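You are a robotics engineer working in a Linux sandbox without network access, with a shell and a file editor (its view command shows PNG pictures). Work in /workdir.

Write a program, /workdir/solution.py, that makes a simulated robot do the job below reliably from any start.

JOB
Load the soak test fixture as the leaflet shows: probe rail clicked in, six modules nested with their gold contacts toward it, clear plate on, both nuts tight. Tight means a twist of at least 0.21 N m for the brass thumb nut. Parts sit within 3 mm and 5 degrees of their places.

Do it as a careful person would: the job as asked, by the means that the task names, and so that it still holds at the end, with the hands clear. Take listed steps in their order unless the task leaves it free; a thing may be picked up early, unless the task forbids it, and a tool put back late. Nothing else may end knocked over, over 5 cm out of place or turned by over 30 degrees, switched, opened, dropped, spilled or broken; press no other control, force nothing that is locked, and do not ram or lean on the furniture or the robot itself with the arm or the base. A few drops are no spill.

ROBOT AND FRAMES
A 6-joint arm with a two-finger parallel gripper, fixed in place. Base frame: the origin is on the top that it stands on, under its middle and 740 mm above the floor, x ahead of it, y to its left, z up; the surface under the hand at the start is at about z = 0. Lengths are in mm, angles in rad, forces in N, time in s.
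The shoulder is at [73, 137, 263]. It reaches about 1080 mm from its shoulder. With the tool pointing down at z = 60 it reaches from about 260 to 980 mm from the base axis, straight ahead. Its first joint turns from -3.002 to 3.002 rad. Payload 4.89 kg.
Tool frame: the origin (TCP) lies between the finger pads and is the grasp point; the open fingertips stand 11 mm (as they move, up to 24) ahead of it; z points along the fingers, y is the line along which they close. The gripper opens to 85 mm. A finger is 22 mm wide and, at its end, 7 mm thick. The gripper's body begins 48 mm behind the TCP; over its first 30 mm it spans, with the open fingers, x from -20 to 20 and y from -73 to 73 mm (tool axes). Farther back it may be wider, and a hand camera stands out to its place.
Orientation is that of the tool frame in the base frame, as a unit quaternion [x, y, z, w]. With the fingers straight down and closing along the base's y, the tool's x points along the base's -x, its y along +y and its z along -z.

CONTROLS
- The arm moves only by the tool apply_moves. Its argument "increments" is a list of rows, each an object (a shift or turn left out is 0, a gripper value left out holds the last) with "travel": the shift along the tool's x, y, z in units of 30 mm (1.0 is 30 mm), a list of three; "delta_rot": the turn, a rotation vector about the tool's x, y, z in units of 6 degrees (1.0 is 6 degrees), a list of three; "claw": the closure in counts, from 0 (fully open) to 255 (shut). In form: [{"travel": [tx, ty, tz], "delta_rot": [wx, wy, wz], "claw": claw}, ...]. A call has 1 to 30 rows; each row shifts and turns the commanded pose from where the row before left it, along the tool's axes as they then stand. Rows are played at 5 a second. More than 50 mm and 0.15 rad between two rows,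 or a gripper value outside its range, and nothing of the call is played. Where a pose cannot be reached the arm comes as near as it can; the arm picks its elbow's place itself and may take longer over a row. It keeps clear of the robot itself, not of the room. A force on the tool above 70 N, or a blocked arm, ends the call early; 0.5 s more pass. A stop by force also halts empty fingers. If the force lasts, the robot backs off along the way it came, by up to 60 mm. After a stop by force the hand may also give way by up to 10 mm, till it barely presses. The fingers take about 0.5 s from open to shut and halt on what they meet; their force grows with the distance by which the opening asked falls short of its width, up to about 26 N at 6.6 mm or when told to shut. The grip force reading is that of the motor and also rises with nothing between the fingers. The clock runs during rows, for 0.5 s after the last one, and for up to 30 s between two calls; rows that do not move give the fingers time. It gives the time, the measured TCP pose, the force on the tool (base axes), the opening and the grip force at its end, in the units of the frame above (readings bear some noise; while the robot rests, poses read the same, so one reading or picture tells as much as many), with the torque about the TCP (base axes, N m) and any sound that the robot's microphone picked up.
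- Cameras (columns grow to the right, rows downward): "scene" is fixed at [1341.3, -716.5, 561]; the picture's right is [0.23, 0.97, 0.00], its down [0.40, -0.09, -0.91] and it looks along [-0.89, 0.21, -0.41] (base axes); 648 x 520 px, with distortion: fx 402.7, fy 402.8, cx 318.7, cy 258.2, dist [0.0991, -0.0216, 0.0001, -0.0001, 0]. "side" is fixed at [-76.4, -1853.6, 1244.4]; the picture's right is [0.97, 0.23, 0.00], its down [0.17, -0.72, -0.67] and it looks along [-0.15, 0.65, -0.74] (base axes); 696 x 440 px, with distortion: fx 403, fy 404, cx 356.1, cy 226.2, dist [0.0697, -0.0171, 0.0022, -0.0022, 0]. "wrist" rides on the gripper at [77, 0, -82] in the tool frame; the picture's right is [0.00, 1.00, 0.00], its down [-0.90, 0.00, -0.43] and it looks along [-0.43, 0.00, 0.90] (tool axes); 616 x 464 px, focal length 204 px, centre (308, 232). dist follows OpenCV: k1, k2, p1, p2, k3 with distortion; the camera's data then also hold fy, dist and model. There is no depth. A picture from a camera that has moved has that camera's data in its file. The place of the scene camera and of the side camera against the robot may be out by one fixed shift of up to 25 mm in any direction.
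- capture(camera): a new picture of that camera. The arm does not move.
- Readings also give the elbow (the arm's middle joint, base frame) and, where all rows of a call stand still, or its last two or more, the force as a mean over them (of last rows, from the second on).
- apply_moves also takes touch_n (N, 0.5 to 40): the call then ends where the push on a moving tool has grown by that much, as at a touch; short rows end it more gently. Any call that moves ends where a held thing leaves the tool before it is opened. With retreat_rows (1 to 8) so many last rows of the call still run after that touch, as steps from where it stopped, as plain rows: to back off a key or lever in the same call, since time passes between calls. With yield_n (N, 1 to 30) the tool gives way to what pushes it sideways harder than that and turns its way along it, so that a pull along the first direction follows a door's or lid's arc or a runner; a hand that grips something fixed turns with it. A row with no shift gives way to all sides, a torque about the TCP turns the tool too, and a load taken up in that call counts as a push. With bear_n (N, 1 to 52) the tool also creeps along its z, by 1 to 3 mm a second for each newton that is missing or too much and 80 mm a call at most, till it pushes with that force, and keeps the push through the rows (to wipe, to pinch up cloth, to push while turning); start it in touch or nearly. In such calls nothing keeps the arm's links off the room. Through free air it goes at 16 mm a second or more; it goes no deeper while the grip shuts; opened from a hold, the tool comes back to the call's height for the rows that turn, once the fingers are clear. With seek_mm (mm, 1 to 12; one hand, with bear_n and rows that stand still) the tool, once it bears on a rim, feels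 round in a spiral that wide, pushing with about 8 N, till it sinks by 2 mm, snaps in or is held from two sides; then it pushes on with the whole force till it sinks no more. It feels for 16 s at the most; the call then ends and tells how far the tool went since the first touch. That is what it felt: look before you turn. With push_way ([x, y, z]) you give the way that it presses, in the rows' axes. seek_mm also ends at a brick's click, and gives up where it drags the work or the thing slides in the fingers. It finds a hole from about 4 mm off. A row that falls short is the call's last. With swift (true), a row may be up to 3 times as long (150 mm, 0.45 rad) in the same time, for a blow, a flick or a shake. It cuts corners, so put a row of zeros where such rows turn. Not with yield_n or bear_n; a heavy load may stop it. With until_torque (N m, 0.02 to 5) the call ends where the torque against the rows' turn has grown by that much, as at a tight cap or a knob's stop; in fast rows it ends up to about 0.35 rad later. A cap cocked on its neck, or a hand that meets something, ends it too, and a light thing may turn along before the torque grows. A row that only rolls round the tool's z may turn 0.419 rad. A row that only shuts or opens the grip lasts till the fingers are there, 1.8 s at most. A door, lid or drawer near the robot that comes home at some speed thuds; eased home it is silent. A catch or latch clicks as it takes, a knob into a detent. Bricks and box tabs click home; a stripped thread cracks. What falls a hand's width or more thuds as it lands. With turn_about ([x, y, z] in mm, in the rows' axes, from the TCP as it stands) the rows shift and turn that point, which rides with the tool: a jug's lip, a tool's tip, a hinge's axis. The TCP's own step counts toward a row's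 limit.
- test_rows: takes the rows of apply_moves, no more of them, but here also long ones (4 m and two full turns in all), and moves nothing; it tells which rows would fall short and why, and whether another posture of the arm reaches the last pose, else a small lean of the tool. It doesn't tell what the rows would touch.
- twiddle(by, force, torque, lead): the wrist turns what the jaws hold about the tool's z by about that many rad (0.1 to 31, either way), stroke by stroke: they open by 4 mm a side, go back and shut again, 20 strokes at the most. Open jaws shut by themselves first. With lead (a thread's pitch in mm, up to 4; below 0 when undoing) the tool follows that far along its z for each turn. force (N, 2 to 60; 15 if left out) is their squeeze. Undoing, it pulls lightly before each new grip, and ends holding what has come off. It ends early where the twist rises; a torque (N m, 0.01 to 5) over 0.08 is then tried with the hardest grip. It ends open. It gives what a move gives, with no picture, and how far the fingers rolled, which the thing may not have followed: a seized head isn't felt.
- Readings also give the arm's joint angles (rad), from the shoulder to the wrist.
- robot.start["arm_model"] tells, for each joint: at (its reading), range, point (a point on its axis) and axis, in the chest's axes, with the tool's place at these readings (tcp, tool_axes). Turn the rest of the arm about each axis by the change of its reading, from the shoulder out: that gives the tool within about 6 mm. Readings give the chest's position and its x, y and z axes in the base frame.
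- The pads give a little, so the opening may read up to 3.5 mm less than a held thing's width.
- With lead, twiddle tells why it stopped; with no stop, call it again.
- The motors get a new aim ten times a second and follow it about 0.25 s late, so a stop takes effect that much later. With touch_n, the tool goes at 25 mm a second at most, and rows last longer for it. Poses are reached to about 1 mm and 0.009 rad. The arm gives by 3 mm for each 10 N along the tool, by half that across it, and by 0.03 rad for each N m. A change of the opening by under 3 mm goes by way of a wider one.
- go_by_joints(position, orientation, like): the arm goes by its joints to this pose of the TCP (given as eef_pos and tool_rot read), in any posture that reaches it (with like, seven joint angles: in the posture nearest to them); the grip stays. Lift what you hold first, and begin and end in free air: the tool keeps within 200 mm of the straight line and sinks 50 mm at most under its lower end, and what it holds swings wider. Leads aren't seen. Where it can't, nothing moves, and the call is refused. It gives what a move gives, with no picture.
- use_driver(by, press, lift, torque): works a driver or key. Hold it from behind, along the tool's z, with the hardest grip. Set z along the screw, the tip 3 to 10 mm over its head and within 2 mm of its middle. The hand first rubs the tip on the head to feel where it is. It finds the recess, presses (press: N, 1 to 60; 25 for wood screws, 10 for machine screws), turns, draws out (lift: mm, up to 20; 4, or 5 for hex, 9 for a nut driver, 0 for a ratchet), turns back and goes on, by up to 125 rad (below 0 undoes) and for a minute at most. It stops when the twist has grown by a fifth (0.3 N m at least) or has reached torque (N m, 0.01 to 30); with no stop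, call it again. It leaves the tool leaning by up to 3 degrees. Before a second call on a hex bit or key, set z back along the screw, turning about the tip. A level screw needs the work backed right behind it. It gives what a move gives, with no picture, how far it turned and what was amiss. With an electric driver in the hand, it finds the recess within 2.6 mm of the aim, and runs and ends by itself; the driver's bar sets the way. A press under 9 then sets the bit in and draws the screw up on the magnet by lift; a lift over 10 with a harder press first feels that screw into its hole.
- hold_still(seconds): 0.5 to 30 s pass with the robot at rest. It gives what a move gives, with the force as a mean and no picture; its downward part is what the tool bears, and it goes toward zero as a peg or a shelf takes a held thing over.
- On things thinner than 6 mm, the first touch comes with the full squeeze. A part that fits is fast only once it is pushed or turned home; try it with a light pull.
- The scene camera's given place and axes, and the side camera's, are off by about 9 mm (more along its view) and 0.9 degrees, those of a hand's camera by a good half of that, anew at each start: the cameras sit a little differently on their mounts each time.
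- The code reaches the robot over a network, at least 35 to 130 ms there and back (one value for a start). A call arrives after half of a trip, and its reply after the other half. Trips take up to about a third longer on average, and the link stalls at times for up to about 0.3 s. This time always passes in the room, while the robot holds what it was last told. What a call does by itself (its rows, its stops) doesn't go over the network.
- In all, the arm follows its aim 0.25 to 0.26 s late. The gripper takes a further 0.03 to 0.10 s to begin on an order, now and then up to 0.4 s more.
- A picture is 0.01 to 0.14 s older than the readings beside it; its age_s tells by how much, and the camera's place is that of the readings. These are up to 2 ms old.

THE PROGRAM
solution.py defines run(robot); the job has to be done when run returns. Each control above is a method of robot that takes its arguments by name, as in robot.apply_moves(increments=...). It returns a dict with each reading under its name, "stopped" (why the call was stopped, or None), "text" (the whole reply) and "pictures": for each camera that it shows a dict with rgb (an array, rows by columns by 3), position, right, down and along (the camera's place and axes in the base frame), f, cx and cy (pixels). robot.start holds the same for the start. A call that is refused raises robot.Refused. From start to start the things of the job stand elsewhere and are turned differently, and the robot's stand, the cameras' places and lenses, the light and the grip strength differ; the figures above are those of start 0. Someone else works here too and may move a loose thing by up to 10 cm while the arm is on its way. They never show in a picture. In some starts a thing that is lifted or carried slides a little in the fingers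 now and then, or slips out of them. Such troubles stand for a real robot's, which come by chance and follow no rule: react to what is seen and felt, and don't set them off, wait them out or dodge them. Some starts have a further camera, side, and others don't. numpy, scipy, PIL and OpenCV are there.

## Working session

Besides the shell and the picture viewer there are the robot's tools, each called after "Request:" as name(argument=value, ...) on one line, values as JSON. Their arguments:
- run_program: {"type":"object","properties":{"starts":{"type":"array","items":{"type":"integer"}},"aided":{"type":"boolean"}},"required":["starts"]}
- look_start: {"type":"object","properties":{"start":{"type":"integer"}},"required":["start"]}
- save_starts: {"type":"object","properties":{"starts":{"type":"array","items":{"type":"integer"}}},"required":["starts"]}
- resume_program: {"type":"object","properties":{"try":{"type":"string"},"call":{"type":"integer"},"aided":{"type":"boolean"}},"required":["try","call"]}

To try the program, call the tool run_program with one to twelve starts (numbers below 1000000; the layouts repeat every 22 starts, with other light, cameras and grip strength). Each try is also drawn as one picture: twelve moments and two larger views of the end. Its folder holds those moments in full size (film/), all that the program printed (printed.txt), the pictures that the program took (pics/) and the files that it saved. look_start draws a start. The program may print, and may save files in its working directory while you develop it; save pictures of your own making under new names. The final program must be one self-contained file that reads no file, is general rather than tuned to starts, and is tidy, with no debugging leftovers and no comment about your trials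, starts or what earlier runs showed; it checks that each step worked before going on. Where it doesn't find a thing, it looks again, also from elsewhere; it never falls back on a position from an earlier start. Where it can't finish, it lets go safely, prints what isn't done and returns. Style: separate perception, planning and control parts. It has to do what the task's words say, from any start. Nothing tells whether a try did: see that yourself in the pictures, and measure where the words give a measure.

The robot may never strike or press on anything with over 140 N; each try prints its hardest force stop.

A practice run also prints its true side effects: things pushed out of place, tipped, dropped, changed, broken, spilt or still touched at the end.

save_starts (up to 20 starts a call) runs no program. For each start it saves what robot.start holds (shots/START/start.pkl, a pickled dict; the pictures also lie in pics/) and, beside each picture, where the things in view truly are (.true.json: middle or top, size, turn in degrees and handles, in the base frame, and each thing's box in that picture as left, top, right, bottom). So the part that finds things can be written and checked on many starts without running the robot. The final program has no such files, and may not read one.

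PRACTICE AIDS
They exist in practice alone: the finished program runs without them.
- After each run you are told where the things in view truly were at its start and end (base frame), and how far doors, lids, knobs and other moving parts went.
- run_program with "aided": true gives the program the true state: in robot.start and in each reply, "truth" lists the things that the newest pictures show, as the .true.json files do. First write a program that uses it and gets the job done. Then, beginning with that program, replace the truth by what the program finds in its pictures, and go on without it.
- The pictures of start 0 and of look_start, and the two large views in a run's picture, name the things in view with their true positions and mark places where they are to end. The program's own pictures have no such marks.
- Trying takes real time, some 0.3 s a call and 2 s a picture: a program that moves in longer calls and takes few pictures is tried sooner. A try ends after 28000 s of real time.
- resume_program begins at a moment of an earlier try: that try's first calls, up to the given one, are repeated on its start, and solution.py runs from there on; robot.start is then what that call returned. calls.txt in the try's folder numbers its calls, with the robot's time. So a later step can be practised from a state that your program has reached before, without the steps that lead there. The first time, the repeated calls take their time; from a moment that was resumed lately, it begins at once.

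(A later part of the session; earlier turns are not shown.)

```bash
cd /workdir; cat src/d_find.py
```

```text
# =====================================================================================
# Perception: finding the things
# =====================================================================================

class Chart:
    """The colour classes of several pictures, laid on one level rectangle."""

    def __init__(self, views, frame, half_sizes, cell, height):
        self.points = plane_grid(frame, half_sizes, cell) * [1, 1, 0] + UP * height
        self.cell, self.yaw = cell, yaw_of(frame)
        self.maps, total = dict.fromkeys(views[0].maps, 0), 0
        for view in views:
            in_camera = transform(inverse(view.camera), self.points).astype(np.float32)
            weight = (300 * float(view.camera[2, 3] - height) / np.sum(in_camera ** 2, axis=2)) ** 2
            at = view.pixels(in_camera).astype(np.float32)
            weight *= cv2.remap(view.clear, at, None, cv2.INTER_LINEAR) * (in_camera[..., 2] > 10)
            total = total + weight
            for name, image in view.maps.items():
                self.maps[name] = self.maps[name] + weight * cv2.remap(image, at, None, cv2.INTER_LINEAR)
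        self.maps = {name: image / (total + 1e-9) for name, image in self.maps.items()}
        self.seen = (total > 0.01).astype(np.float32)

    def mean_under(self, image, kernel):
        """The mean of what was seen of a map under a kernel, and whether enough of it was seen."""
        margin = len(kernel) // 2
        share, total = slide(np.pad([self.seen, image * self.seen], [(0, 0), (margin, margin), (margin, margin)]),
                             kernel / kernel.sum())
        return total / np.maximum(share, 1e-3), share > 0.55

    def kernel_axes(self, radius, yaw):
        steps = np.arange(-int(radius / self.cell), int(radius / self.cell) + 1) * self.cell
        x, y = np.meshgrid(steps, steps)
        turn = yaw - self.yaw
        return x * np.cos(turn) + y * np.sin(turn), y * np.cos(turn) - x * np.sin(turn)

    def standing_out(self, inner_map, inner, ring_map, ring):
        inside, inside_seen = self.mean_under(inner_map, inner)
        around, around_seen = self.mean_under(ring_map, ring)
        return (inside - around) * (inside_seen & around_seen)

    def peaks(self, scores, yaws, apart, count):
        """The poses with the highest scores, from one map of scores for each yaw."""
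        score, best, found = np.max(scores, axis=0), np.argmax(scores, axis=0), []
        while score.max() > 0.15 and len(found) < count:
            spot = np.unravel_index(np.argmax(score), score.shape)
            found.append(pose(self.points[spot] * [1, 1, 0], yaws[best[spot]]))
            score = score * (np.linalg.norm(self.points - self.points[spot], axis=2) > apart)
        return found

    def rectangles(self, inner_map, ring_map, length, width, count, allowed=1.0):
        """The poses of the rectangles that stand out best from a ring round them."""
        yaws, scores = np.arange(0, np.pi, min(0.15, 3.5 * self.cell / length)), []
        for yaw in yaws:
            x, y = self.kernel_axes(np.hypot(length, width) / 2 + 32, yaw)
            outside = np.maximum(np.abs(x) - length / 2, np.abs(y) - width / 2)
            scores.append(self.standing_out(inner_map, outside < 0, ring_map, (outside > 3) & (outside < 22)) * allowed)
        return self.peaks(scores, yaws, length / 2, count)

    def spots(self, image, radius, ring, count, allowed):
        """The poses of the round patches that stand out best."""
        distance = np.hypot(*self.kernel_axes(ring + 8, 0))
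        score = self.standing_out(image, distance < radius, image, (distance > ring) & (distance < ring + 8))
        return self.peaks([smooth(score, 3 / self.cell) * allowed], [0.0], 2.2 * radius, count)

    def covered(self, frame, corners, margin):
        """Where the chart lies within a margin of the upright box round these corners of a thing."""
        level = pose(frame[:3, 3], yaw_of(frame))
        local, outline = transform(inverse(level), self.points), transform(inverse(level) @ frame, corners)
        return np.all(((local > outline.min(0) - margin) & (local < outline.max(0) + margin))[..., :2], axis=2)


def nearest_views(views, points, count, share=0.9):
    """The views that show these points from nearest."""
    showing = [view for view in views if view.shows(points) > share]
    return sorted(showing, key=lambda view: np.linalg.norm(view.camera[:3, 3] - points.mean(0)))[:count]


def find_fixture(views, mount):
    """The fixture's pose, without regard to its label's side, or None. Refines the camera's mount."""
    chart = Chart(views, pose((400, 0, 0)), (800, 800), 6, DECK_Z)
    for rough in chart.rectangles(chart.maps["plain"], 1 - chart.maps["bench"], 280, 156, 3):
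        fixture = calibrate(fit_pose(SHAPES["fixture"], rough, views, reaches=(8, 6, 4, 3)), views, mount, (6, 4, 3, 2))
        if edge_support(SHAPES["fixture"], fixture, views) > 0.52:
            return fixture
        mount.frame = CAMERA_ON_TOOL
    return None


def find_bench(views, fixture):
    """The bench top's least and greatest x and y in the fixture's frame: where its outline holds the most blue."""
    chart = Chart(views, fixture, BENCH_SIZE / 2 + 300, 6, 0)
    outline = np.ones(np.round(BENCH_SIZE[::-1] / chart.cell).astype(int) + 1)
    blue = slide((chart.maps["bench"] - 0.1) * chart.seen, outline)
    middle = np.array(np.unravel_index(np.argmax(blue), blue.shape)[::-1]) * chart.cell - 300
    return middle + np.outer([-0.5, 0.5], BENCH_SIZE)


def find_leaflet(views, fixture, bench):
    """The pose of the leaflet's stand, or None. Its foot is a long white edge that faces the fixture."""
    chart = Chart(views, fixture, (650, 650), 6, 0)
    toward, to_fixture = fixture[:3, 3] - chart.points, inverse(fixture)
    yaws, scores = yaw_of(fixture) + np.arange(-np.pi, np.pi, 0.07), []
    for yaw in yaws:
        x, y = chart.kernel_axes(LEAFLET_WIDTH / 2 + 50, yaw)
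        beyond, front = np.abs(x) - LEAFLET_WIDTH / 2, heading(yaw + np.pi / 2)
        face = (beyond < 0) & (y < 0) & (y > -40)
        ring = (beyond < 40) & (y < 20) & (y > -40) & ~((beyond < 4) & (y < 4))
        back = transform(to_fixture, chart.points - LEAFLET_DEPTH * front)[..., :2]
        allowed = np.all((back > bench[0] - 50) & (back < bench[1] + 50), axis=2)
        allowed &= toward @ front > 0.6 * np.linalg.norm(toward, axis=2)
        scores.append(chart.standing_out(chart.maps["white"], face, 1 - chart.maps["bench"], ring) * allowed)
    for rough in chart.peaks(scores, yaws, 0, 1):
        return fit_pose(SHAPES["leaflet"], rough, views, reaches=(10, 8, 5, 3))
    return None


def find_tray(views, fixture, bench):
    """The pink tray's pose, or None."""
    chart = Chart(views, fixture @ pose((*bench.mean(0), 0)), np.ptp(bench, axis=0) / 2, 6, 8)
    for rough in chart.rectangles(chart.maps["tray"], chart.maps["tray"], 220, 160, 1):
        return fit_pose(SHAPES["tray"], rough, nearest_views(views, transform(rough, SHAPES["tray"].hull), 4, 0.4) or views)
    return None


def rough_parts(kind, chart, allowed, count):
    """Rough poses of what looks like a part of this kind, best first."""
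    maps = chart.maps
    if kind == "rail":
        return chart.rectangles(maps["white"], maps["white"], 198, 24, count, allowed)
    if kind == "plate":
        return chart.rectangles(maps["red"], maps["red"], 78, 16, count, allowed)
    if kind == "nut":
        return chart.spots(maps["gold"], 12, 20, count, allowed)
    if "new" in maps:
        return chart.spots(maps["new"], 17, 32, count, allowed)
    return chart.spots(np.maximum(maps["plain"] - 3 * maps["gold"], 0), 13, 28, count, allowed)


SURE = 1.3


def match_score(kind, frame, views):
    """How well a part at this pose fits the pictures; above 1 it is taken to be there, above SURE it surely is."""
    evidence = edge_support(SHAPES[kind], frame, views)
    if kind == "module":
        evidence = (evidence + best_shift(SHAPES[kind], frame, views, 1)[0]) / 2
    return evidence / {"module": 0.46, "rail": 0.6, "plate": 0.35, "nut": 0.45}[kind]


def fallen_score(kind, frame, views):
    """The same for a part that may lie anyhow, and on anything."""
    return edge_support(SHAPES[kind], frame, views) / {"module": 0.42, "rail": 0.45, "plate": 0.35, "nut": 0.42}[kind]


def best_fit(kind, frames, views, reaches=FROM_AFAR):
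    """Score and pose of the best of the upright fits that begin at these poses."""
    fits = [fit_pose(SHAPES[kind], frame, views, RESTING, reaches) for frame in frames]
    return max(((match_score(kind, frame, views), frame) for frame in fits), key=lambda entry: entry[0])


def identify_standing(kind, rough, views):
    """Score and exact pose of a part of this kind that stands near a rough pose."""
    if kind != "module":
        return best_fit(kind, [rough], views)
    guesses = [best_shift(SHAPES[kind], rough @ pose(yaw=yaw), views[:2], 12) for yaw in np.arange(18) * np.pi / 9]
    guesses.sort(key=lambda guess: -guess[0])
    return best_fit(kind, [frame for _, frame in guesses[:2]], views, reaches=(3, 2, 1.5))


def free_fits(kind, frames, views, reaches=(3, 2.5, 2, 1.5, 1.5)):
    """Scores and poses, best first, of fits that begin at these poses and may end tilted or raised."""
    fits = [fit_pose(SHAPES[kind], frame, views, ANYHOW, reaches) for frame in frames]
    return sorted(((fallen_score(kind, frame, views), frame) for frame in fits), key=lambda entry: -entry[0])


def fallen_fits(part, views):
    """The same for a part that may have fallen over or may lean on something, near its supposed place."""
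    shape = SHAPES[part.kind]
    if part.kind in ("module", "nut"):
        return free_fits(part.kind, likely_attitudes(shape, part.place, views, 24), views)
    rolls = (0, -0.45, 0.45, -0.9, 0.9, 1.5) if part.kind == "rail" else (0, -0.2, 0.2, -0.45, 0.45)
    starts = [pose(part.place + UP * rise, yaw_of(part.frame), rotation([0, pitch, 0]) @ rotation([roll, 0, 0]))
              @ pose(-shape.middle) for roll in rolls for pitch in (0, -0.1, 0.1, -0.22, 0.22) for rise in (0, 12)]
    return free_fits(part.kind, [frame for _, frame in free_fits(part.kind, starts, views, (6, 4, 3))[:6]], views)


def held_pose(kind, expected, view):
    """The pose, in the tool's frame, of a part that may have slid or swung between the pads."""
    shape, down = SHAPES[kind], -view.tool[2, :3] * [1, 0, 1]
    view.tool = np.eye(4)
    spreads = (0.7, 0, 1.5, 0, 0.03, 0)

    def fit(drop, swing):
        frame = fit_pose(shape, nudged(expected, np.r_[drop * down, 0, swing, 0], PAD_CENTRE), [view], spreads,
                         (4, 2.5, 1.5, 1.5), PAD_CENTRE)
        return edge_support(shape, frame, [view]) - 0.003 * drop - 0.3 * abs(swing), frame

    score, frame = fit(0, 0)
    if score < 0.65:
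        swings = np.arange(-4, 5) * (0.05 if kind in ("rail", "plate") else 0.1)
        best_score, best = max((fit(drop, swing) for drop in (0, 3, 6, 9) for swing in swings), key=lambda entry: entry[0])
        frame = best if best_score > score + 0.12 else frame
    return frame


def placing_error(kind, frame, goal):
    """How far a part is from a goal pose, in mm and in rad."""
    middle, error = SHAPES[kind].middle, inverse(goal) @ frame
    turn = tilt_of(error) if kind == "nut" else np.linalg.norm(rotation_vector(error))
    return np.linalg.norm(transform(error, middle) - middle), turn


def has_moved(part, view):
    """Whether a picture shows that a part is no longer where it was measured."""
    if view.shows(part.hull) < 0.4:
        return False
    frame = fit_pose(SHAPES[part.kind], part.frame, [view], reaches=FROM_NEAR)
    shift, turn = placing_error(part.kind, frame, part.frame)
    return edge_support(SHAPES[part.kind], frame, [view]) < 0.25 or shift > 2.5 or turn > 0.07


def is_in_place(part, views):
    """Whether pictures show a part at its pose in the fixture."""
    frame = fit_pose(SHAPES[part.kind], part.frame, views, (20, 20, 4, 0.05, 0.05, 0.3), FROM_NEAR)
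    shift, turn = placing_error(part.kind, frame, part.frame)
    return edge_support(SHAPES[part.kind], frame, views) > 0.4 and shift < 3.5 and turn < 0.08


class Part:
    def __init__(self, kind, frame):
        self.kind, self.frame, self.failed_grasps = kind, frame, []

    @property
    def place(self):
        return transform(self.frame, SHAPES[self.kind].middle)

    @property
    def hull(self):
        return transform(self.frame, SHAPES[self.kind].hull)

    @property
    def stands(self):
        """Whether it is upright on the bench or in the tray."""
        return tilt_of(self.frame) < 1e-3 and self.frame[2, 3] < TRAY_FLOOR + 1

    def overlaps(self, other):
        points = transform(inverse(other.frame) @ self.frame, body_points(self.kind))
        return any(np.all((points > low + 3.5) & (points < high - 3.5), axis=1).any()
                   for low, high in np.swapaxes(BOXES[other.kind], 1, 2))

    def seen_best_in(self, views):
        return nearest_views(views, self.hull, 3 if self.stands else 4, 0.99 if self.kind in ("module", "nut") else 0.45)


class Scene:
    """What is known of the workplace. The fixture's frame has the leaflet and the wall at -y."""

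    def __init__(self, fixture, views):
        self.leaflet = find_leaflet(views, fixture, find_bench(views, fixture))
        turned = self.leaflet is not None and transform(inverse(fixture), self.leaflet[:3, 3])[1] > 0
        self.fixture = fixture @ pose(yaw=np.pi * turned)
        self.bench = find_bench(views, self.fixture)
        self.tray, self.loose, self.fitted, self.fallen = None, [], [], set()

    def screens(self):
        """The corners of the tall things that may hide a part from the camera."""
        return ROBOT_STAND + ([] if self.leaflet is None else [transform(self.leaflet, LEAFLET_UPPER_PART)])

    def on_bench(self, points, margin):
        local = transform(inverse(self.fixture), points)[..., :2]
        return bool(np.all((local > self.bench[0] + margin) & (local < self.bench[1] - margin)))

    def on_fixture(self, place):
        return bool(np.all(np.abs(transform(inverse(self.fixture), place)[:2]) < (140, 78)))

    def on_floor(self, place, yaw):
        """The pose of a part that stands at a place, on the bench or in the tray."""
        in_tray = self.tray is not None and np.all(np.abs(transform(inverse(self.tray), place)[:2]) < (106, 76))
        return pose((*place[:2], TRAY_FLOOR * in_tray), yaw)

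    def of_kind(self, kind):
        return [part for part in self.loose if part.kind == kind]

    def wanted(self, kind):
        return len(PLACES[kind]) - sum(part.kind == kind for part in self.fitted)

    def next_place(self, kind):
        """The poses that the next part of this kind may have in the fixture."""
        return [self.fixture @ place for place in PLACES[kind][-self.wanted(kind)]]

    def missing(self, kind):
        return max(self.wanted(kind) - len(self.of_kind(kind)), 0)

    @contextlib.contextmanager
    def without(self, part, *instead):
        loose, self.loose = self.loose, [other for other in self.loose if other is not part] + list(instead)
        try:
            yield
        finally:
            self.loose = loose

    def identify(self, part, views, may_have_fallen):
        """Score and pose of a part like this one near its place."""
        kind, standing = part.kind, (0.0, part.frame)
        if not self.on_fixture(part.place):
            standing = identify_standing(kind, self.on_floor(part.place, yaw_of(part.frame)), views)
        if standing[0] > SURE or not (may_have_fallen and kind in self.fallen):
            return standing
        fits = (fit for fit in fallen_fits(part, views) if not any(map(Part(kind, fit[1]).overlaps, self.fitted)))
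        score, frame = next(fits, standing)
        differs = tilt_of(frame) > 0.1 or frame[2, 3] > standing[1][2, 3] + 4
        if standing[0] > 1 and not (differs and score > fallen_score(kind, standing[1], views) + 0.2):
            return standing
        return score, frame

    def recheck(self, part, views):
        """Refits a loose part to the views that show it, and forgets it if it is no longer there."""
        near = part.seen_best_in(views)
        if not near:
            return
        if part.stands:
            score, frame = best_fit(part.kind, [self.on_floor(part.place, yaw_of(part.frame))], near, (4, 2.5, 1.5, 1.5))
        else:
            score, frame = free_fits(part.kind, [part.frame], near)[0]
        if score < SURE:
            score, frame = max((score, frame), self.identify(part, near, True), key=lambda entry: entry[0])
        if score > 1:
            part.frame = frame
        else:
            self.loose.remove(part)

    def adopt(self, kind, score, frame):
        """Adds a part to the loose ones if its fit is good and its place is free."""
        part = Part(kind, frame)
        if score > 1 and not any(map(part.overlaps, self.loose)):
            self.loose.append(part)

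    def search(self, views, centre=None, reach=None):
        """Adds the parts not yet known that these views show, on the whole bench or round a place."""
        if centre is None:
            chart = Chart(views, self.fixture @ pose((*self.bench.mean(0), 0)), np.ptp(self.bench, axis=0) / 2, 4, 20)
        else:
            chart = Chart(views, pose(centre), (reach, reach), 3, 20)
        on_bench = chart.covered(self.fixture, box_corners(*self.bench.T, [0]), -12)
        if self.leaflet is not None:
            on_bench &= ~chart.covered(self.leaflet, SHAPES["leaflet"].hull, 0)
        for kind in ("plate", "rail", "nut", "module"):
            single = len(PLACES[kind]) == 1
            if not self.wanted(kind) or (single and not self.missing(kind)):
                continue
            allowed = on_bench & ~chart.covered(self.fixture, SHAPES["fixture"].hull, 5)
            for part in self.loose:
                allowed &= ~chart.covered(part.frame, SHAPES[part.kind].hull, 5)
            fits = []
            for rough in rough_parts(kind, chart, allowed, self.missing(kind) + 2):
                guess, sure = Part(kind, rough), sum(score > SURE for score, _ in fits)
                if guess.seen_best_in(views):
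                    fits.append(self.identify(guess, guess.seen_best_in(views), self.missing(kind) > sure))
            for fit in sorted(fits, key=lambda entry: -entry[0])[:1 if single else None]:
                self.adopt(kind, *fit)

    def search_fixture(self, kind, views):
        """Adds a part of this kind that has fallen on the fixture, if these views show one."""
        best = 0.0, self.fixture
        for floor in (18, 58, 32, 46):
            chart = Chart(views, self.fixture, (280, 220), 3, floor + 1.5 * SHAPES[kind].middle[2])
            for rough in rough_parts(kind, chart, chart.covered(self.fixture, SHAPES["fixture"].hull, 12), 2):
                guess = Part(kind, shifted(rough, UP * floor))
                if best[0] < SURE and guess.seen_best_in(views):
                    best = max(best, self.identify(guess, guess.seen_best_in(views), True), key=lambda entry: entry[0])
        self.adopt(kind, *best)

    def update(self, views, centre, reach):
        """Brings what is known of the parts round a place up to date."""
        for part in [part for part in self.loose if flat_distance(part.place, centre) < reach]:
            self.recheck(part, views)
        self.search(views, centre, reach + 60)
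```

```bash
cd /workdir; cat src/k_kin.py src/l_plan.py
```

```text
# =====================================================================================
# Planning: the arm's reach
# =====================================================================================

def tool_yaw(tool):
    return yaw_of(tool[:3, :3] @ FINGERS_DOWN)


def tool_lean(tool):
    """The tool's tilt as a rotation vector in its own yawed frame."""
    return rotation_vector(rotation(-UP * tool_yaw(tool)) @ tool[:3, :3] @ FINGERS_DOWN)


class Kinematics:
    """The arm's joints as screw axes, taken from the robot's own arm model."""

    MARGINS = np.array([0.1, 0.1, 0.16, 0.1, 0.1, 0.07])

    def __init__(self, start):
        model = start["arm_model"]
        chest = pose(start["chest position"], axes=nearest_rotation(np.transpose(start["chest axes"])))
        self.used = [i for i, axis in enumerate(model["axis"]) if np.linalg.norm(axis) > 0.5]
        self.home = np.array(model["at"])[self.used]
        self.limits = np.array(model["range"])[self.used]
        self.points = transform(chest, model["point"])[self.used]
        axes = np.array(model["axis"])[self.used] @ chest[:3, :3].T
        self.axes = axes / np.linalg.norm(axes, axis=1, keepdims=True)
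        self.tool = chest @ pose(model["tcp"], axes=nearest_rotation(np.transpose(model["tool_axes"])))

    def forward(self, joints):
        """The tool's pose, and a point on and the direction of each joint's axis."""
        motion, points, axes = np.eye(4), np.zeros((6, 3)), np.zeros((6, 3))
        for i in range(6):
            points[i] = motion[:3, :3] @ self.points[i] + motion[:3, 3]
            axes[i] = motion[:3, :3] @ self.axes[i]
            step = np.eye(4)
            step[:3, :3] = rotation(axes[i] * (joints[i] - self.home[i]))
            step[:3, 3] = points[i] - step[:3, :3] @ points[i]
            motion = step @ motion
        return motion @ self.tool, points, axes

    def solve(self, target, seed):
        """The joint angles near the seed that give this pose, or None."""
        joints = np.array(seed, float)
        for _ in range(25):
            tool, points, axes = self.forward(joints)
            error = np.r_[target[:3, 3] - tool[:3, 3], 300 * rotation_vector(target[:3, :3] @ tool[:3, :3].T)]
            if np.linalg.norm(error) < 0.5:
                return joints
            jacobian = np.r_[np.cross(axes, tool[:3, 3] - points).T, 300 * axes.T]
            step = np.linalg.solve(jacobian.T @ jacobian + 25 * np.eye(6), jacobian.T @ error)
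            joints += step * min(1.0, 0.4 / np.abs(step).max())
        return None

    def azimuth(self, place):
        return np.arctan2(place[1] - self.points[0, 1], place[0] - self.points[0, 0])

    def radius(self, place):
        return flat_distance(place, self.points[0])

    def joints_for(self, target):
        """Joint angles for this pose in the arm's starting posture, whatever their limits, or None."""
        swing = wrap(self.azimuth(target[:3, 3]) - self.azimuth(self.tool[:3, 3]))
        seed = self.home.copy()
        seed[0] += swing
        seed[5] += wrap(swing - tool_yaw(target) + tool_yaw(self.tool))
        joints = self.solve(target, seed)
        return None if joints is None else np.r_[joints[:5], wrap(joints[5])]

    def within_limits(self, joints, share=1.0):
        """Whether the joints keep this share of their margins from the ends of their ranges."""
        if joints is None:
            return False
        return bool(np.all(np.minimum(joints - self.limits[:, 0], self.limits[:, 1] - joints) > share * self.MARGINS))

    def glide(self, start, end, step, turn):
        """Poses from start (left out) to end, turning the way round that the wrist's range allows."""
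        shift, yaw, lean = end[:3, 3] - start[:3, 3], tool_yaw(start), tool_lean(start)
        yaw_change, lean_change = wrap(tool_yaw(end) - yaw), tool_lean(end) - lean
        before, after = self.joints_for(start), self.joints_for(end)
        if before is not None and after is not None:
            by_joints = after[0] - before[0] - (after[5] - before[5])
            yaw_change += 2 * np.pi * round((by_joints - yaw_change) / (2 * np.pi))
        angle = np.hypot(yaw_change, np.linalg.norm(lean_change))
        count = int(max(1, np.ceil(np.linalg.norm(shift) / step), np.ceil(angle / turn)))
        return [pose(start[:3, 3] + s * shift, yaw + s * yaw_change, rotation(lean + s * lean_change) @ FINGERS_DOWN)
                for s in np.arange(1, count + 1) / count]


# =====================================================================================
# Planning: obstacles, routes, viewpoints and grasps
# =====================================================================================

FAR = 40.0
TRANSIT_MARGIN, TRANSIT_HEIGHT = 14.0, 70.0


class Obstacles:
    """Convex solids, each bounded by planes in 26 directions of its own frame."""

    DIRECTIONS = np.array([way / np.linalg.norm(way) for way in box_corners(*[(-1, 0, 1)] * 3) if way.any()])

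    def __init__(self, solids):
        self.normals = np.array([self.DIRECTIONS @ frame[:3, :3].T for frame, _, _ in solids], np.float32)
        self.offsets = np.array([(transform(frame, corners) @ normals.T).max(axis=0) + padding
                                 for (frame, corners, padding), normals in zip(solids, self.normals)], np.float32)

    def clearance(self, balls):
        """The least distance, up to FAR, between the solids and balls given as rows of x, y, z and radius."""
        low, high = (balls[:, :3] - balls[:, 3:]).min(axis=0), (balls[:, :3] + balls[:, 3:]).max(axis=0)
        gaps = self.normals @ ((low + high) / 2) - np.abs(self.normals) @ ((high - low) / 2) - self.offsets
        near = gaps.max(axis=1) < FAR
        distances = self.normals[near] @ balls[:, :3].T.astype(np.float32) - self.offsets[near, :, None]
        return float(np.min(distances.max(axis=1) - balls[:, 3], initial=FAR))


def room_obstacles(scene, gripped=None, floor=0.0):
    """All that is known to stand in the room, but for the body of a part that is being gripped."""
    def boxes(kind, frame, padding=0.0, first=0):
        return [(frame, box_corners(*box), padding) for box in BOXES[kind][first:]]

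    endless, wall = (-3000, 3000), scene.bench[0, 1]
    solids = boxes("robot", np.eye(4), 3.0) + boxes("fixture", scene.fixture)
    solids += [(np.eye(4), box_corners(endless, endless, (floor - 50, floor)), 0.0),
               (scene.fixture, box_corners(endless, (wall - 500, wall), endless), 12.0)]
    if scene.leaflet is not None:
        face = pose(axes=rotation([np.arctan2(LEAFLET_DEPTH, LEAFLET_HEIGHT), 0, 0]))
        solids.append((scene.leaflet @ face, transform(inverse(face), SHAPES["leaflet"].hull), 10.0))
    if scene.tray is not None:
        solids += boxes("tray", scene.tray)
    for part in scene.loose + scene.fitted:
        solids += boxes(part.kind, part.frame, first=int(part is gripped))
    return Obstacles(solids)


def hand_balls(opening):
    """The gripper, the camera and the wrist as balls in the tool's frame."""
    half, tip = opening / 2, fingertip_reach(opening)
    pad = box_corners(np.linspace(-FINGER_HALF_WIDTH, FINGER_HALF_WIDTH, 6), (half, half + 7), tip - np.arange(4) * 7)
    finger = np.r_[np.c_[pad, np.zeros(len(pad))], [(0, half + 9, tip - 26, 8), (0, half + 15, tip - 42, 13),
                                                    (0, half / 2 + 32, tip - 62, 17), (0, half / 4 + 43, -63, 20)]]
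    return np.r_[finger, finger * [1, -1, 1, 1],
                 [(0, 0, -68, 24), (0, 0, -105, 42), (0, 0, -150, 42), (0, 0, -195, 44), (0, 0, -242, 58),
                  (77, 0, -86, 28), (45, 0, -100, 22)]]


def part_balls(kind, frame):
    """A part at this pose as balls without a radius."""
    points = transform(frame, body_points(kind))
    return np.c_[points, np.zeros(len(points))]


class Router:
    """Finds ways among the obstacles for the arm, with the hand and its load given as balls."""

    def __init__(self, kinematics, obstacles, *bodies):
        self.kinematics, self.obstacles, self.bodies = kinematics, obstacles, bodies

    def lowest(self, tool):
        return min(np.min(transform(tool, body[:, :3])[:, 2] - body[:, 3]) for body in self.bodies)

    def clearance(self, tool, joints=None, share=1.0):
        """The clearance at a pose; far below zero where the arm cannot take it."""
        joints = self.kinematics.joints_for(tool) if joints is None else joints
        if not self.kinematics.within_limits(joints, share):
            return -np.inf
        _, points, axes = self.kinematics.forward(joints)
        arm = np.r_[np.linspace(points[2], points[3], 7), [points[3] + 45 * axes[3], points[4]]]
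        groups = [np.c_[transform(tool, body[:, :3]), body[:, 3]] for body in self.bodies]
        return min(self.obstacles.clearance(balls) for balls in groups + [np.c_[arm, np.full(len(arm), 56)]])

    def is_free(self, waypoints, margin, step):
        joints = self.kinematics.joints_for(waypoints[0])
        for start, end in zip(waypoints, waypoints[1:]):
            for tool in self.kinematics.glide(start, end, step, step / 200):
                joints = None if joints is None else self.kinematics.solve(tool, joints)
                if joints is None or self.clearance(tool, joints, 0.4) < margin:
                    return False
        return True

    def above(self, tool):
        """The nearest pose straight above this one that is in free air, or None."""
        least = max(0.0, TRANSIT_HEIGHT - self.lowest(tool))
        raised = (shifted(tool, UP * rise) for rise in least + np.arange(0, 100, 12))
        return next((top for top in raised if self.clearance(top, share=0.4) > TRANSIT_MARGIN + 2), None)

    def way_out(self, start, backward=False):
        """Waypoints from a tight spot into free air, the first being the spot itself, or None."""
        margin = min(2.0, self.clearance(shifted(start, UP * 3), share=0.2) - 0.7)
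        ways = [[]]
        if backward and tilt_of(start[:3, :3] @ FINGERS_DOWN) > 0.1:
            ways.insert(0, [-65 * start[:3, 2]])
        ways += [[UP * 13, UP * 13 + distance * heading(tool_yaw(start) + angle)]
                 for distance in (30, 60, 110, 170) for angle in np.arange(12) * np.pi / 6]
        for offsets in ways:
            waypoints = [start] + [shifted(start, offset) for offset in offsets]
            top = self.above(waypoints[-1])
            if top is not None and self.is_free((waypoints + [top])[:2], margin, 6) \
                    and self.is_free(waypoints[1:] + [top], 4.0, 8):
                return waypoints + [top]
        return None

    def transits(self, start, goal, open_place):
        """Lists of waypoints between two poses in free air, the plainest first. Detours lean toward an open place."""
        margin = min(TRANSIT_MARGIN, self.clearance(start, share=0.2) - 1, self.clearance(goal, share=0.2) - 1)
        return (way + [goal] for way in self.detours(start, goal, open_place)
                if all(self.clearance(tool) > margin for tool in way) and self.is_free([start] + way + [goal], margin, 14))

    def detours(self, start, goal, open_place):
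        """Lists of waypoints to try between two poses, from plain to roundabout."""
        def over(rise):
            return [shifted(end, UP * (max(start[2, 3], goal[2, 3]) + rise - end[2, 3])) for end in (start, goal)]

        def aside(share, spread):
            place = start[:3, 3] + share * (goal[:3, 3] - start[:3, 3])
            place = place + (open_place - place) * [1, 1, 0] * chance.random() * spread / 200
            place = place + np.r_[chance.normal(0, spread / 2, 2), chance.random() * spread]
            turned = np.clip(share + chance.normal(0, 0.5), 0, 1)
            return pose(place, axes=between[round(turned * (len(between) - 1))][:3, :3])

        yield from ([], over(0), over(25), over(60))
        between, chance = [start] + self.kinematics.glide(start, goal, 50, 0.1), np.random.default_rng(0)
        for spread in np.linspace(40, 240, 250):
            yield [aside(share, spread) for share in np.sort(chance.random(chance.integers(1, 4)))]
        yield from (over(120), over(200), over(280))

    def viewpoints(self, start, place, distance):
        """Poses in free air from which the hand camera looks at a place, the handiest first."""
        aims = ((0, 0.28, 0), (0.6, 0, 0), (1, 0.5, 0), (1.5, -0.3, 0), (2, -0.3, 0.45), (2.5, -0.6, 0.45),
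                (2.5, 0.6, -0.45), (3, -0.5, 0.8), (3.5, -0.85, 0.8))
        options = itertools.product(aims, (1.0, 1.3, 1.7), np.arange(-5, 7) * np.pi / 6)
        for (_, slant, pitch), stretch, turn in sorted(options, key=lambda it: it[0][0] + 6 * it[1] + 0.2 * abs(it[2])):
            yaw = tool_yaw(start) + turn
            sight = (np.cos(slant) * UP - np.sin(slant) * heading(yaw)) * distance * stretch
            tool = tool_pose((0, 0, 0), yaw, pitch)
            tool[:3, 3] = place + sight - (tool @ CAMERA_ON_TOOL)[:3, 3]
            line_of_sight = np.c_[place + np.linspace(0.4, 1, 12)[:, None] * sight, np.zeros(12)]
            if self.lowest(tool) > TRANSIT_HEIGHT and self.obstacles.clearance(line_of_sight) > 10 \
                    and self.clearance(tool) > TRANSIT_MARGIN + 2:
                yield tool


class Grasp:
    """A way to take a part: the tool's pose in the part's frame before and after the fingers close.

    The two differ where the fingers come in rolled and turn the part square to their pads.
    The fingertips' place and the angles are given for the part lying in some attitude."""

    def __init__(self, kind, attitude, tip, yaw, pitch, roll, cost):
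        self.width = float(np.linalg.norm(heading(yaw + np.pi / 2) @ attitude[:3, :3] * GRIP_SIZES[kind]))
        square = tool_pose(tip + UP * FINGER_HALF_WIDTH * abs(np.sin(pitch)), yaw, pitch)
        holding = shifted(square, -square[:3, 2] * fingertip_reach(self.width))
        taking = nudged(holding, np.r_[0, 0, 4 * abs(roll), roll * heading(yaw)], square[:3, 3])
        self.holding, self.taking = inverse(attitude) @ holding, inverse(attitude) @ taking
        self.cost, self.spare = cost + 1.5 * abs(pitch) + 10 * abs(roll), 28 * abs(roll)

    def held(self, tool, frame):
        """A part's pose in the tool's frame once the fingers have closed on it and centred it."""
        planned = inverse(self.holding)
        found = inverse(tool @ inverse(self.taking) @ self.holding) @ frame
        error = found @ self.holding
        slide_in_pads = (transform(error, PAD_CENTRE) - PAD_CENTRE) * [1, 0, 1]
        return nudged(planned, np.r_[slide_in_pads, rotation_vector(error) * [0, 1, 0]], PAD_CENTRE)


PITCHES = np.radians([0, 15, -15, 30, -30, 45, -45, 60, -60])
MOST_LEAN = 1.15

# Where the fingertips go on an upright part, the tool's yaw there, and a cost.
HOLDS = {"module": [((0, 7.5, 11.5), yaw, 0) for yaw in (np.pi / 2, -np.pi / 2)],
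         "rail": [((x, 0, 12), yaw, 0.3) for x in (-30, 30) for yaw in (0, np.pi)],
         "plate": [((x, 0, 17), yaw, abs(x) / 15) for x in (0, -18, 18) for yaw in (0, np.pi)],
         "nut": [((0, 0, 3), yaw, 0) for yaw in np.arange(12) * np.pi / 6]}


def lean_of(tool):
    return np.arccos(np.clip(-tool[2, 2], -1, 1))


def rests_for(kind, held, width):
    """The numbers of the rests in which a part at `held` in the tool's frame can be set down."""
    tips = box_corners((-FINGER_HALF_WIDTH, FINGER_HALF_WIDTH), (-width / 2 - 14, width / 2 + 14), [fingertip_reach(width)])
    tools = [rest @ inverse(held) for rest in RESTS[kind]]
    return [number for number, tool in enumerate(tools) if lean_of(tool) < MOST_LEAN and transform(tool, tips)[:, 2].min() > 0.5]


@functools.cache
def fitting_grasps(kind):
    """The grasps with which a part can be put into the fixture."""
    return [Grasp(kind, np.eye(4), tip, yaw, pitch, 0, cost)
            for tip, yaw, cost in HOLDS[kind] for pitch in PITCHES[:1 if kind == "nut" else None]]


@functools.cache
def moving_grasps(kind):
    """The grasps with which a part can be moved to a better place; they cost more the worse they let it rest."""
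    holds = [(np.eye(4), *hold) for hold in HOLDS[kind]]
    if kind == "rail":
        holds += [(lying(kind, underside), (x, 0, 12), yaw, abs(x) / 100) for underside in (-UP, UP, (0, 1, 0), (0, -1, 0))
                  for x in (-30, 30, -82, 82, -88, 88) for yaw in (0, np.pi)]
    if kind == "module":
        holds += [(lying(kind, underside), offset * heading(yaw) + UP * height, yaw, 1 + abs(offset) / 16)
                  for underside in np.r_[np.eye(3), -np.eye(3)] for yaw in np.arange(4) * np.pi / 2 for offset in (0, -8, 8)
                  for height in (4, np.abs(underside) @ GRIP_SIZES[kind] - 15)]
    rolls = {"nut": [0], "plate": [0, 0.1, -0.1, 0.16, -0.16, 0.22, -0.22]}.get(kind, [0, 0.22, -0.22, 0.45, -0.45])
    grasps = []
    for (attitude, tip, yaw, cost), pitch in itertools.product(holds, PITCHES):
        square = Grasp(kind, attitude, tip, yaw, pitch, 0, cost)
        for rest in rests_for(kind, inverse(square.holding), square.width)[:1]:
            grasps += [Grasp(kind, attitude, tip, yaw, pitch, roll, cost + 4 * rest) for roll in rolls]
    return grasps


# How far above its place a part is clear of the fixture, and how far above it first meets a pin, wall or stud.
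HOVER_HEIGHTS = {"module": 36.0, "rail": 26.0, "plate": 36.0, "nut": 18.0}
ENTRY_HEIGHTS = {"module": 11.0, "rail": 13.0, "plate": 19.0, "nut": 3.0}
RELEASE_GAP = 13.0


class Transfer:
    """A planned move of a part to a goal: its place in the fixture or, failing that, a better spot on the bench."""

    def __init__(self, part, grasp, opening, way_in, goal, final):
        self.part, self.grasp, self.opening, self.way_in = part, grasp, opening, way_in
        self.goal, self.final = goal, final


class Planner:
    def __init__(self, kinematics, scene):
        self.kinematics, self.scene = kinematics, scene

    def router(self, opening, kind=None, held=None):
        """A router for the hand, with a part of this kind at `held` in the tool's frame if it carries one."""
        load = [] if kind is None else [part_balls(kind, held)]
        return Router(self.kinematics, room_obstacles(self.scene), hand_balls(opening), *load)

    def possible_picks(self, part, grasps):
        """Those of the grasps that are in reach and clear, each with the opening to come in with, best first."""
        def cost(grasp):
            return grasp.cost + 2.5 * max(0.0, lean_of(part.frame @ grasp.taking) - 0.8) + 0.6 * part.failed_grasps.count(grasp)

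        def rated(grasp):
            def room(obstacles, opening):
                return Router(self.kinematics, obstacles, hand_balls(opening)).clearance(tool, joints, 0.6)

            tool = part.frame @ grasp.taking
            joints = self.kinematics.joints_for(tool)
            if joints is None or room(beside, grasp.width) < 1.5:
                return None
            openings = np.minimum(grasp.width + grasp.spare + np.array([20, 14, 10, 7]), FULLY_OPEN)
            rooms = [min(room(around, opening), 2.4) for opening in openings]
            narrower, cramped = int(np.argmax(rooms)), not self.kinematics.within_limits(joints)
            rating = cost(grasp) + 0.4 * narrower + 2 * cramped + 0.02 * abs(joints[5])
            return (rating, grasp, openings[narrower]) if max(rooms) >= 1.5 else None

        around, beside = room_obstacles(self.scene), room_obstacles(self.scene, part)
        usable = [grasp for grasp in grasps
                  if lean_of(part.frame @ grasp.taking) < MOST_LEAN and part.failed_grasps.count(grasp) < 2]
        picks = filter(None, map(rated, sorted(usable, key=cost)))
        for _ in range(5):
            for _, grasp, opening in sorted(itertools.islice(picks, 14), key=lambda pick: pick[0]):
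                yield grasp, opening

    def lifts(self, part, grasps):
        """The picks that the hand can get to and away from, each with its way in and the pose that the lift ends at."""
        for grasp, opening in self.possible_picks(part, grasps):
            tool = part.frame @ grasp.taking
            empty = self.router(opening).way_out(tool, backward=True)
            with self.scene.without(part):
                loaded = empty and self.router(grasp.width, part.kind, inverse(grasp.holding)).way_out(tool)
            if loaded:
                yield grasp, opening, empty[::-1], loaded[-1]

    def reachable(self, part, held, width, start, goals):
        """The goals to which a part at `held` in the tool's frame can be carried and where it can be let go."""
        with self.scene.without(part):
            hands, loaded = [self.router(width + gap) for gap in (0, RELEASE_GAP)], self.router(width, part.kind, held)
        for goal in goals:
            tool = goal @ inverse(held)
            if all(hand.clearance(tool) > 0.5 for hand in hands):
                way = loaded.way_out(shifted(tool, UP * HOVER_HEIGHTS[part.kind]))
                if way and any(loaded.transits(start, way[-1], self.scene.fixture[:3, 3])):
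                    yield goal

    def free_spots(self, part, frames, near):
        """These poses of a part, shifted to bare spots on the bench, the nearest to a place first."""
        scene = self.scene
        grid = transform(scene.fixture, box_corners(*(np.arange(low + 90, high - 90, 40) for low, high in scene.bench.T), [0]))
        with scene.without(part):
            obstacles = room_obstacles(scene, floor=-FAR)
        for spot in sorted(grid, key=lambda spot: flat_distance(spot, near)):
            if 400 < self.kinematics.radius(spot) < 780:
                for frame in frames:
                    goal = shifted(frame, (spot - transform(frame, SHAPES[part.kind].middle)) * [1, 1, 0])
                    balls = part_balls(part.kind, goal)
                    if scene.on_bench(balls[:, :3], 40) and obstacles.clearance(balls) > 28:
                        yield goal

    def fittings(self, part):
        """Transfers of a part straight to the next place for it in the fixture, best first."""
        goals = sorted(self.scene.next_place(part.kind), key=lambda goal: abs(wrap(yaw_of(goal) - yaw_of(part.frame))))
        for grasp, opening, way_in, lifted in self.lifts(part, fitting_grasps(part.kind)):
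            for goal in itertools.islice(self.reachable(part, inverse(grasp.holding), grasp.width, lifted, goals), 1):
                yield Transfer(part, grasp, opening, way_in, goal, True)

    def parking(self, part, held, width, start):
        """The handiest pose on the bench at which a part at `held` in the tool's frame can be left, or None."""
        def is_handy(goal, directly):
            parked = Part(part.kind, goal)
            with self.scene.without(part, parked):
                return any(self.fittings(parked) if directly else self.lifts(parked, fitting_grasps(part.kind)))

        for number in rests_for(part.kind, held, width):
            rest = RESTS[part.kind][number]
            yaw = tool_yaw(start) - tool_yaw(rest @ inverse(held))
            frames = [pose(yaw=yaw + turn) @ rest for turn in np.pi / 4 * np.array([1, -1, 0, 2, -2, 3, -3, 4])]
            near = self.kinematics.tool[:3, 3] if number else part.place
            spots = itertools.islice(self.free_spots(part, frames, near), 160)
            goals = list(itertools.islice(self.reachable(part, held, width, start, spots), 10))
            if goals:
                return next((goal for directly in (True, False) for goal in goals if is_handy(goal, directly)), goals[-1])
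        return None

    def relocations(self, part):
        """Transfers of a part to a spot where it is easier to take, best first."""
        for grasp, opening, way_in, lifted in self.lifts(part, moving_grasps(part.kind)):
            goal = self.parking(part, inverse(grasp.holding), grasp.width, lifted)
            if goal is not None:
                yield Transfer(part, grasp, opening, way_in, goal, False)
```

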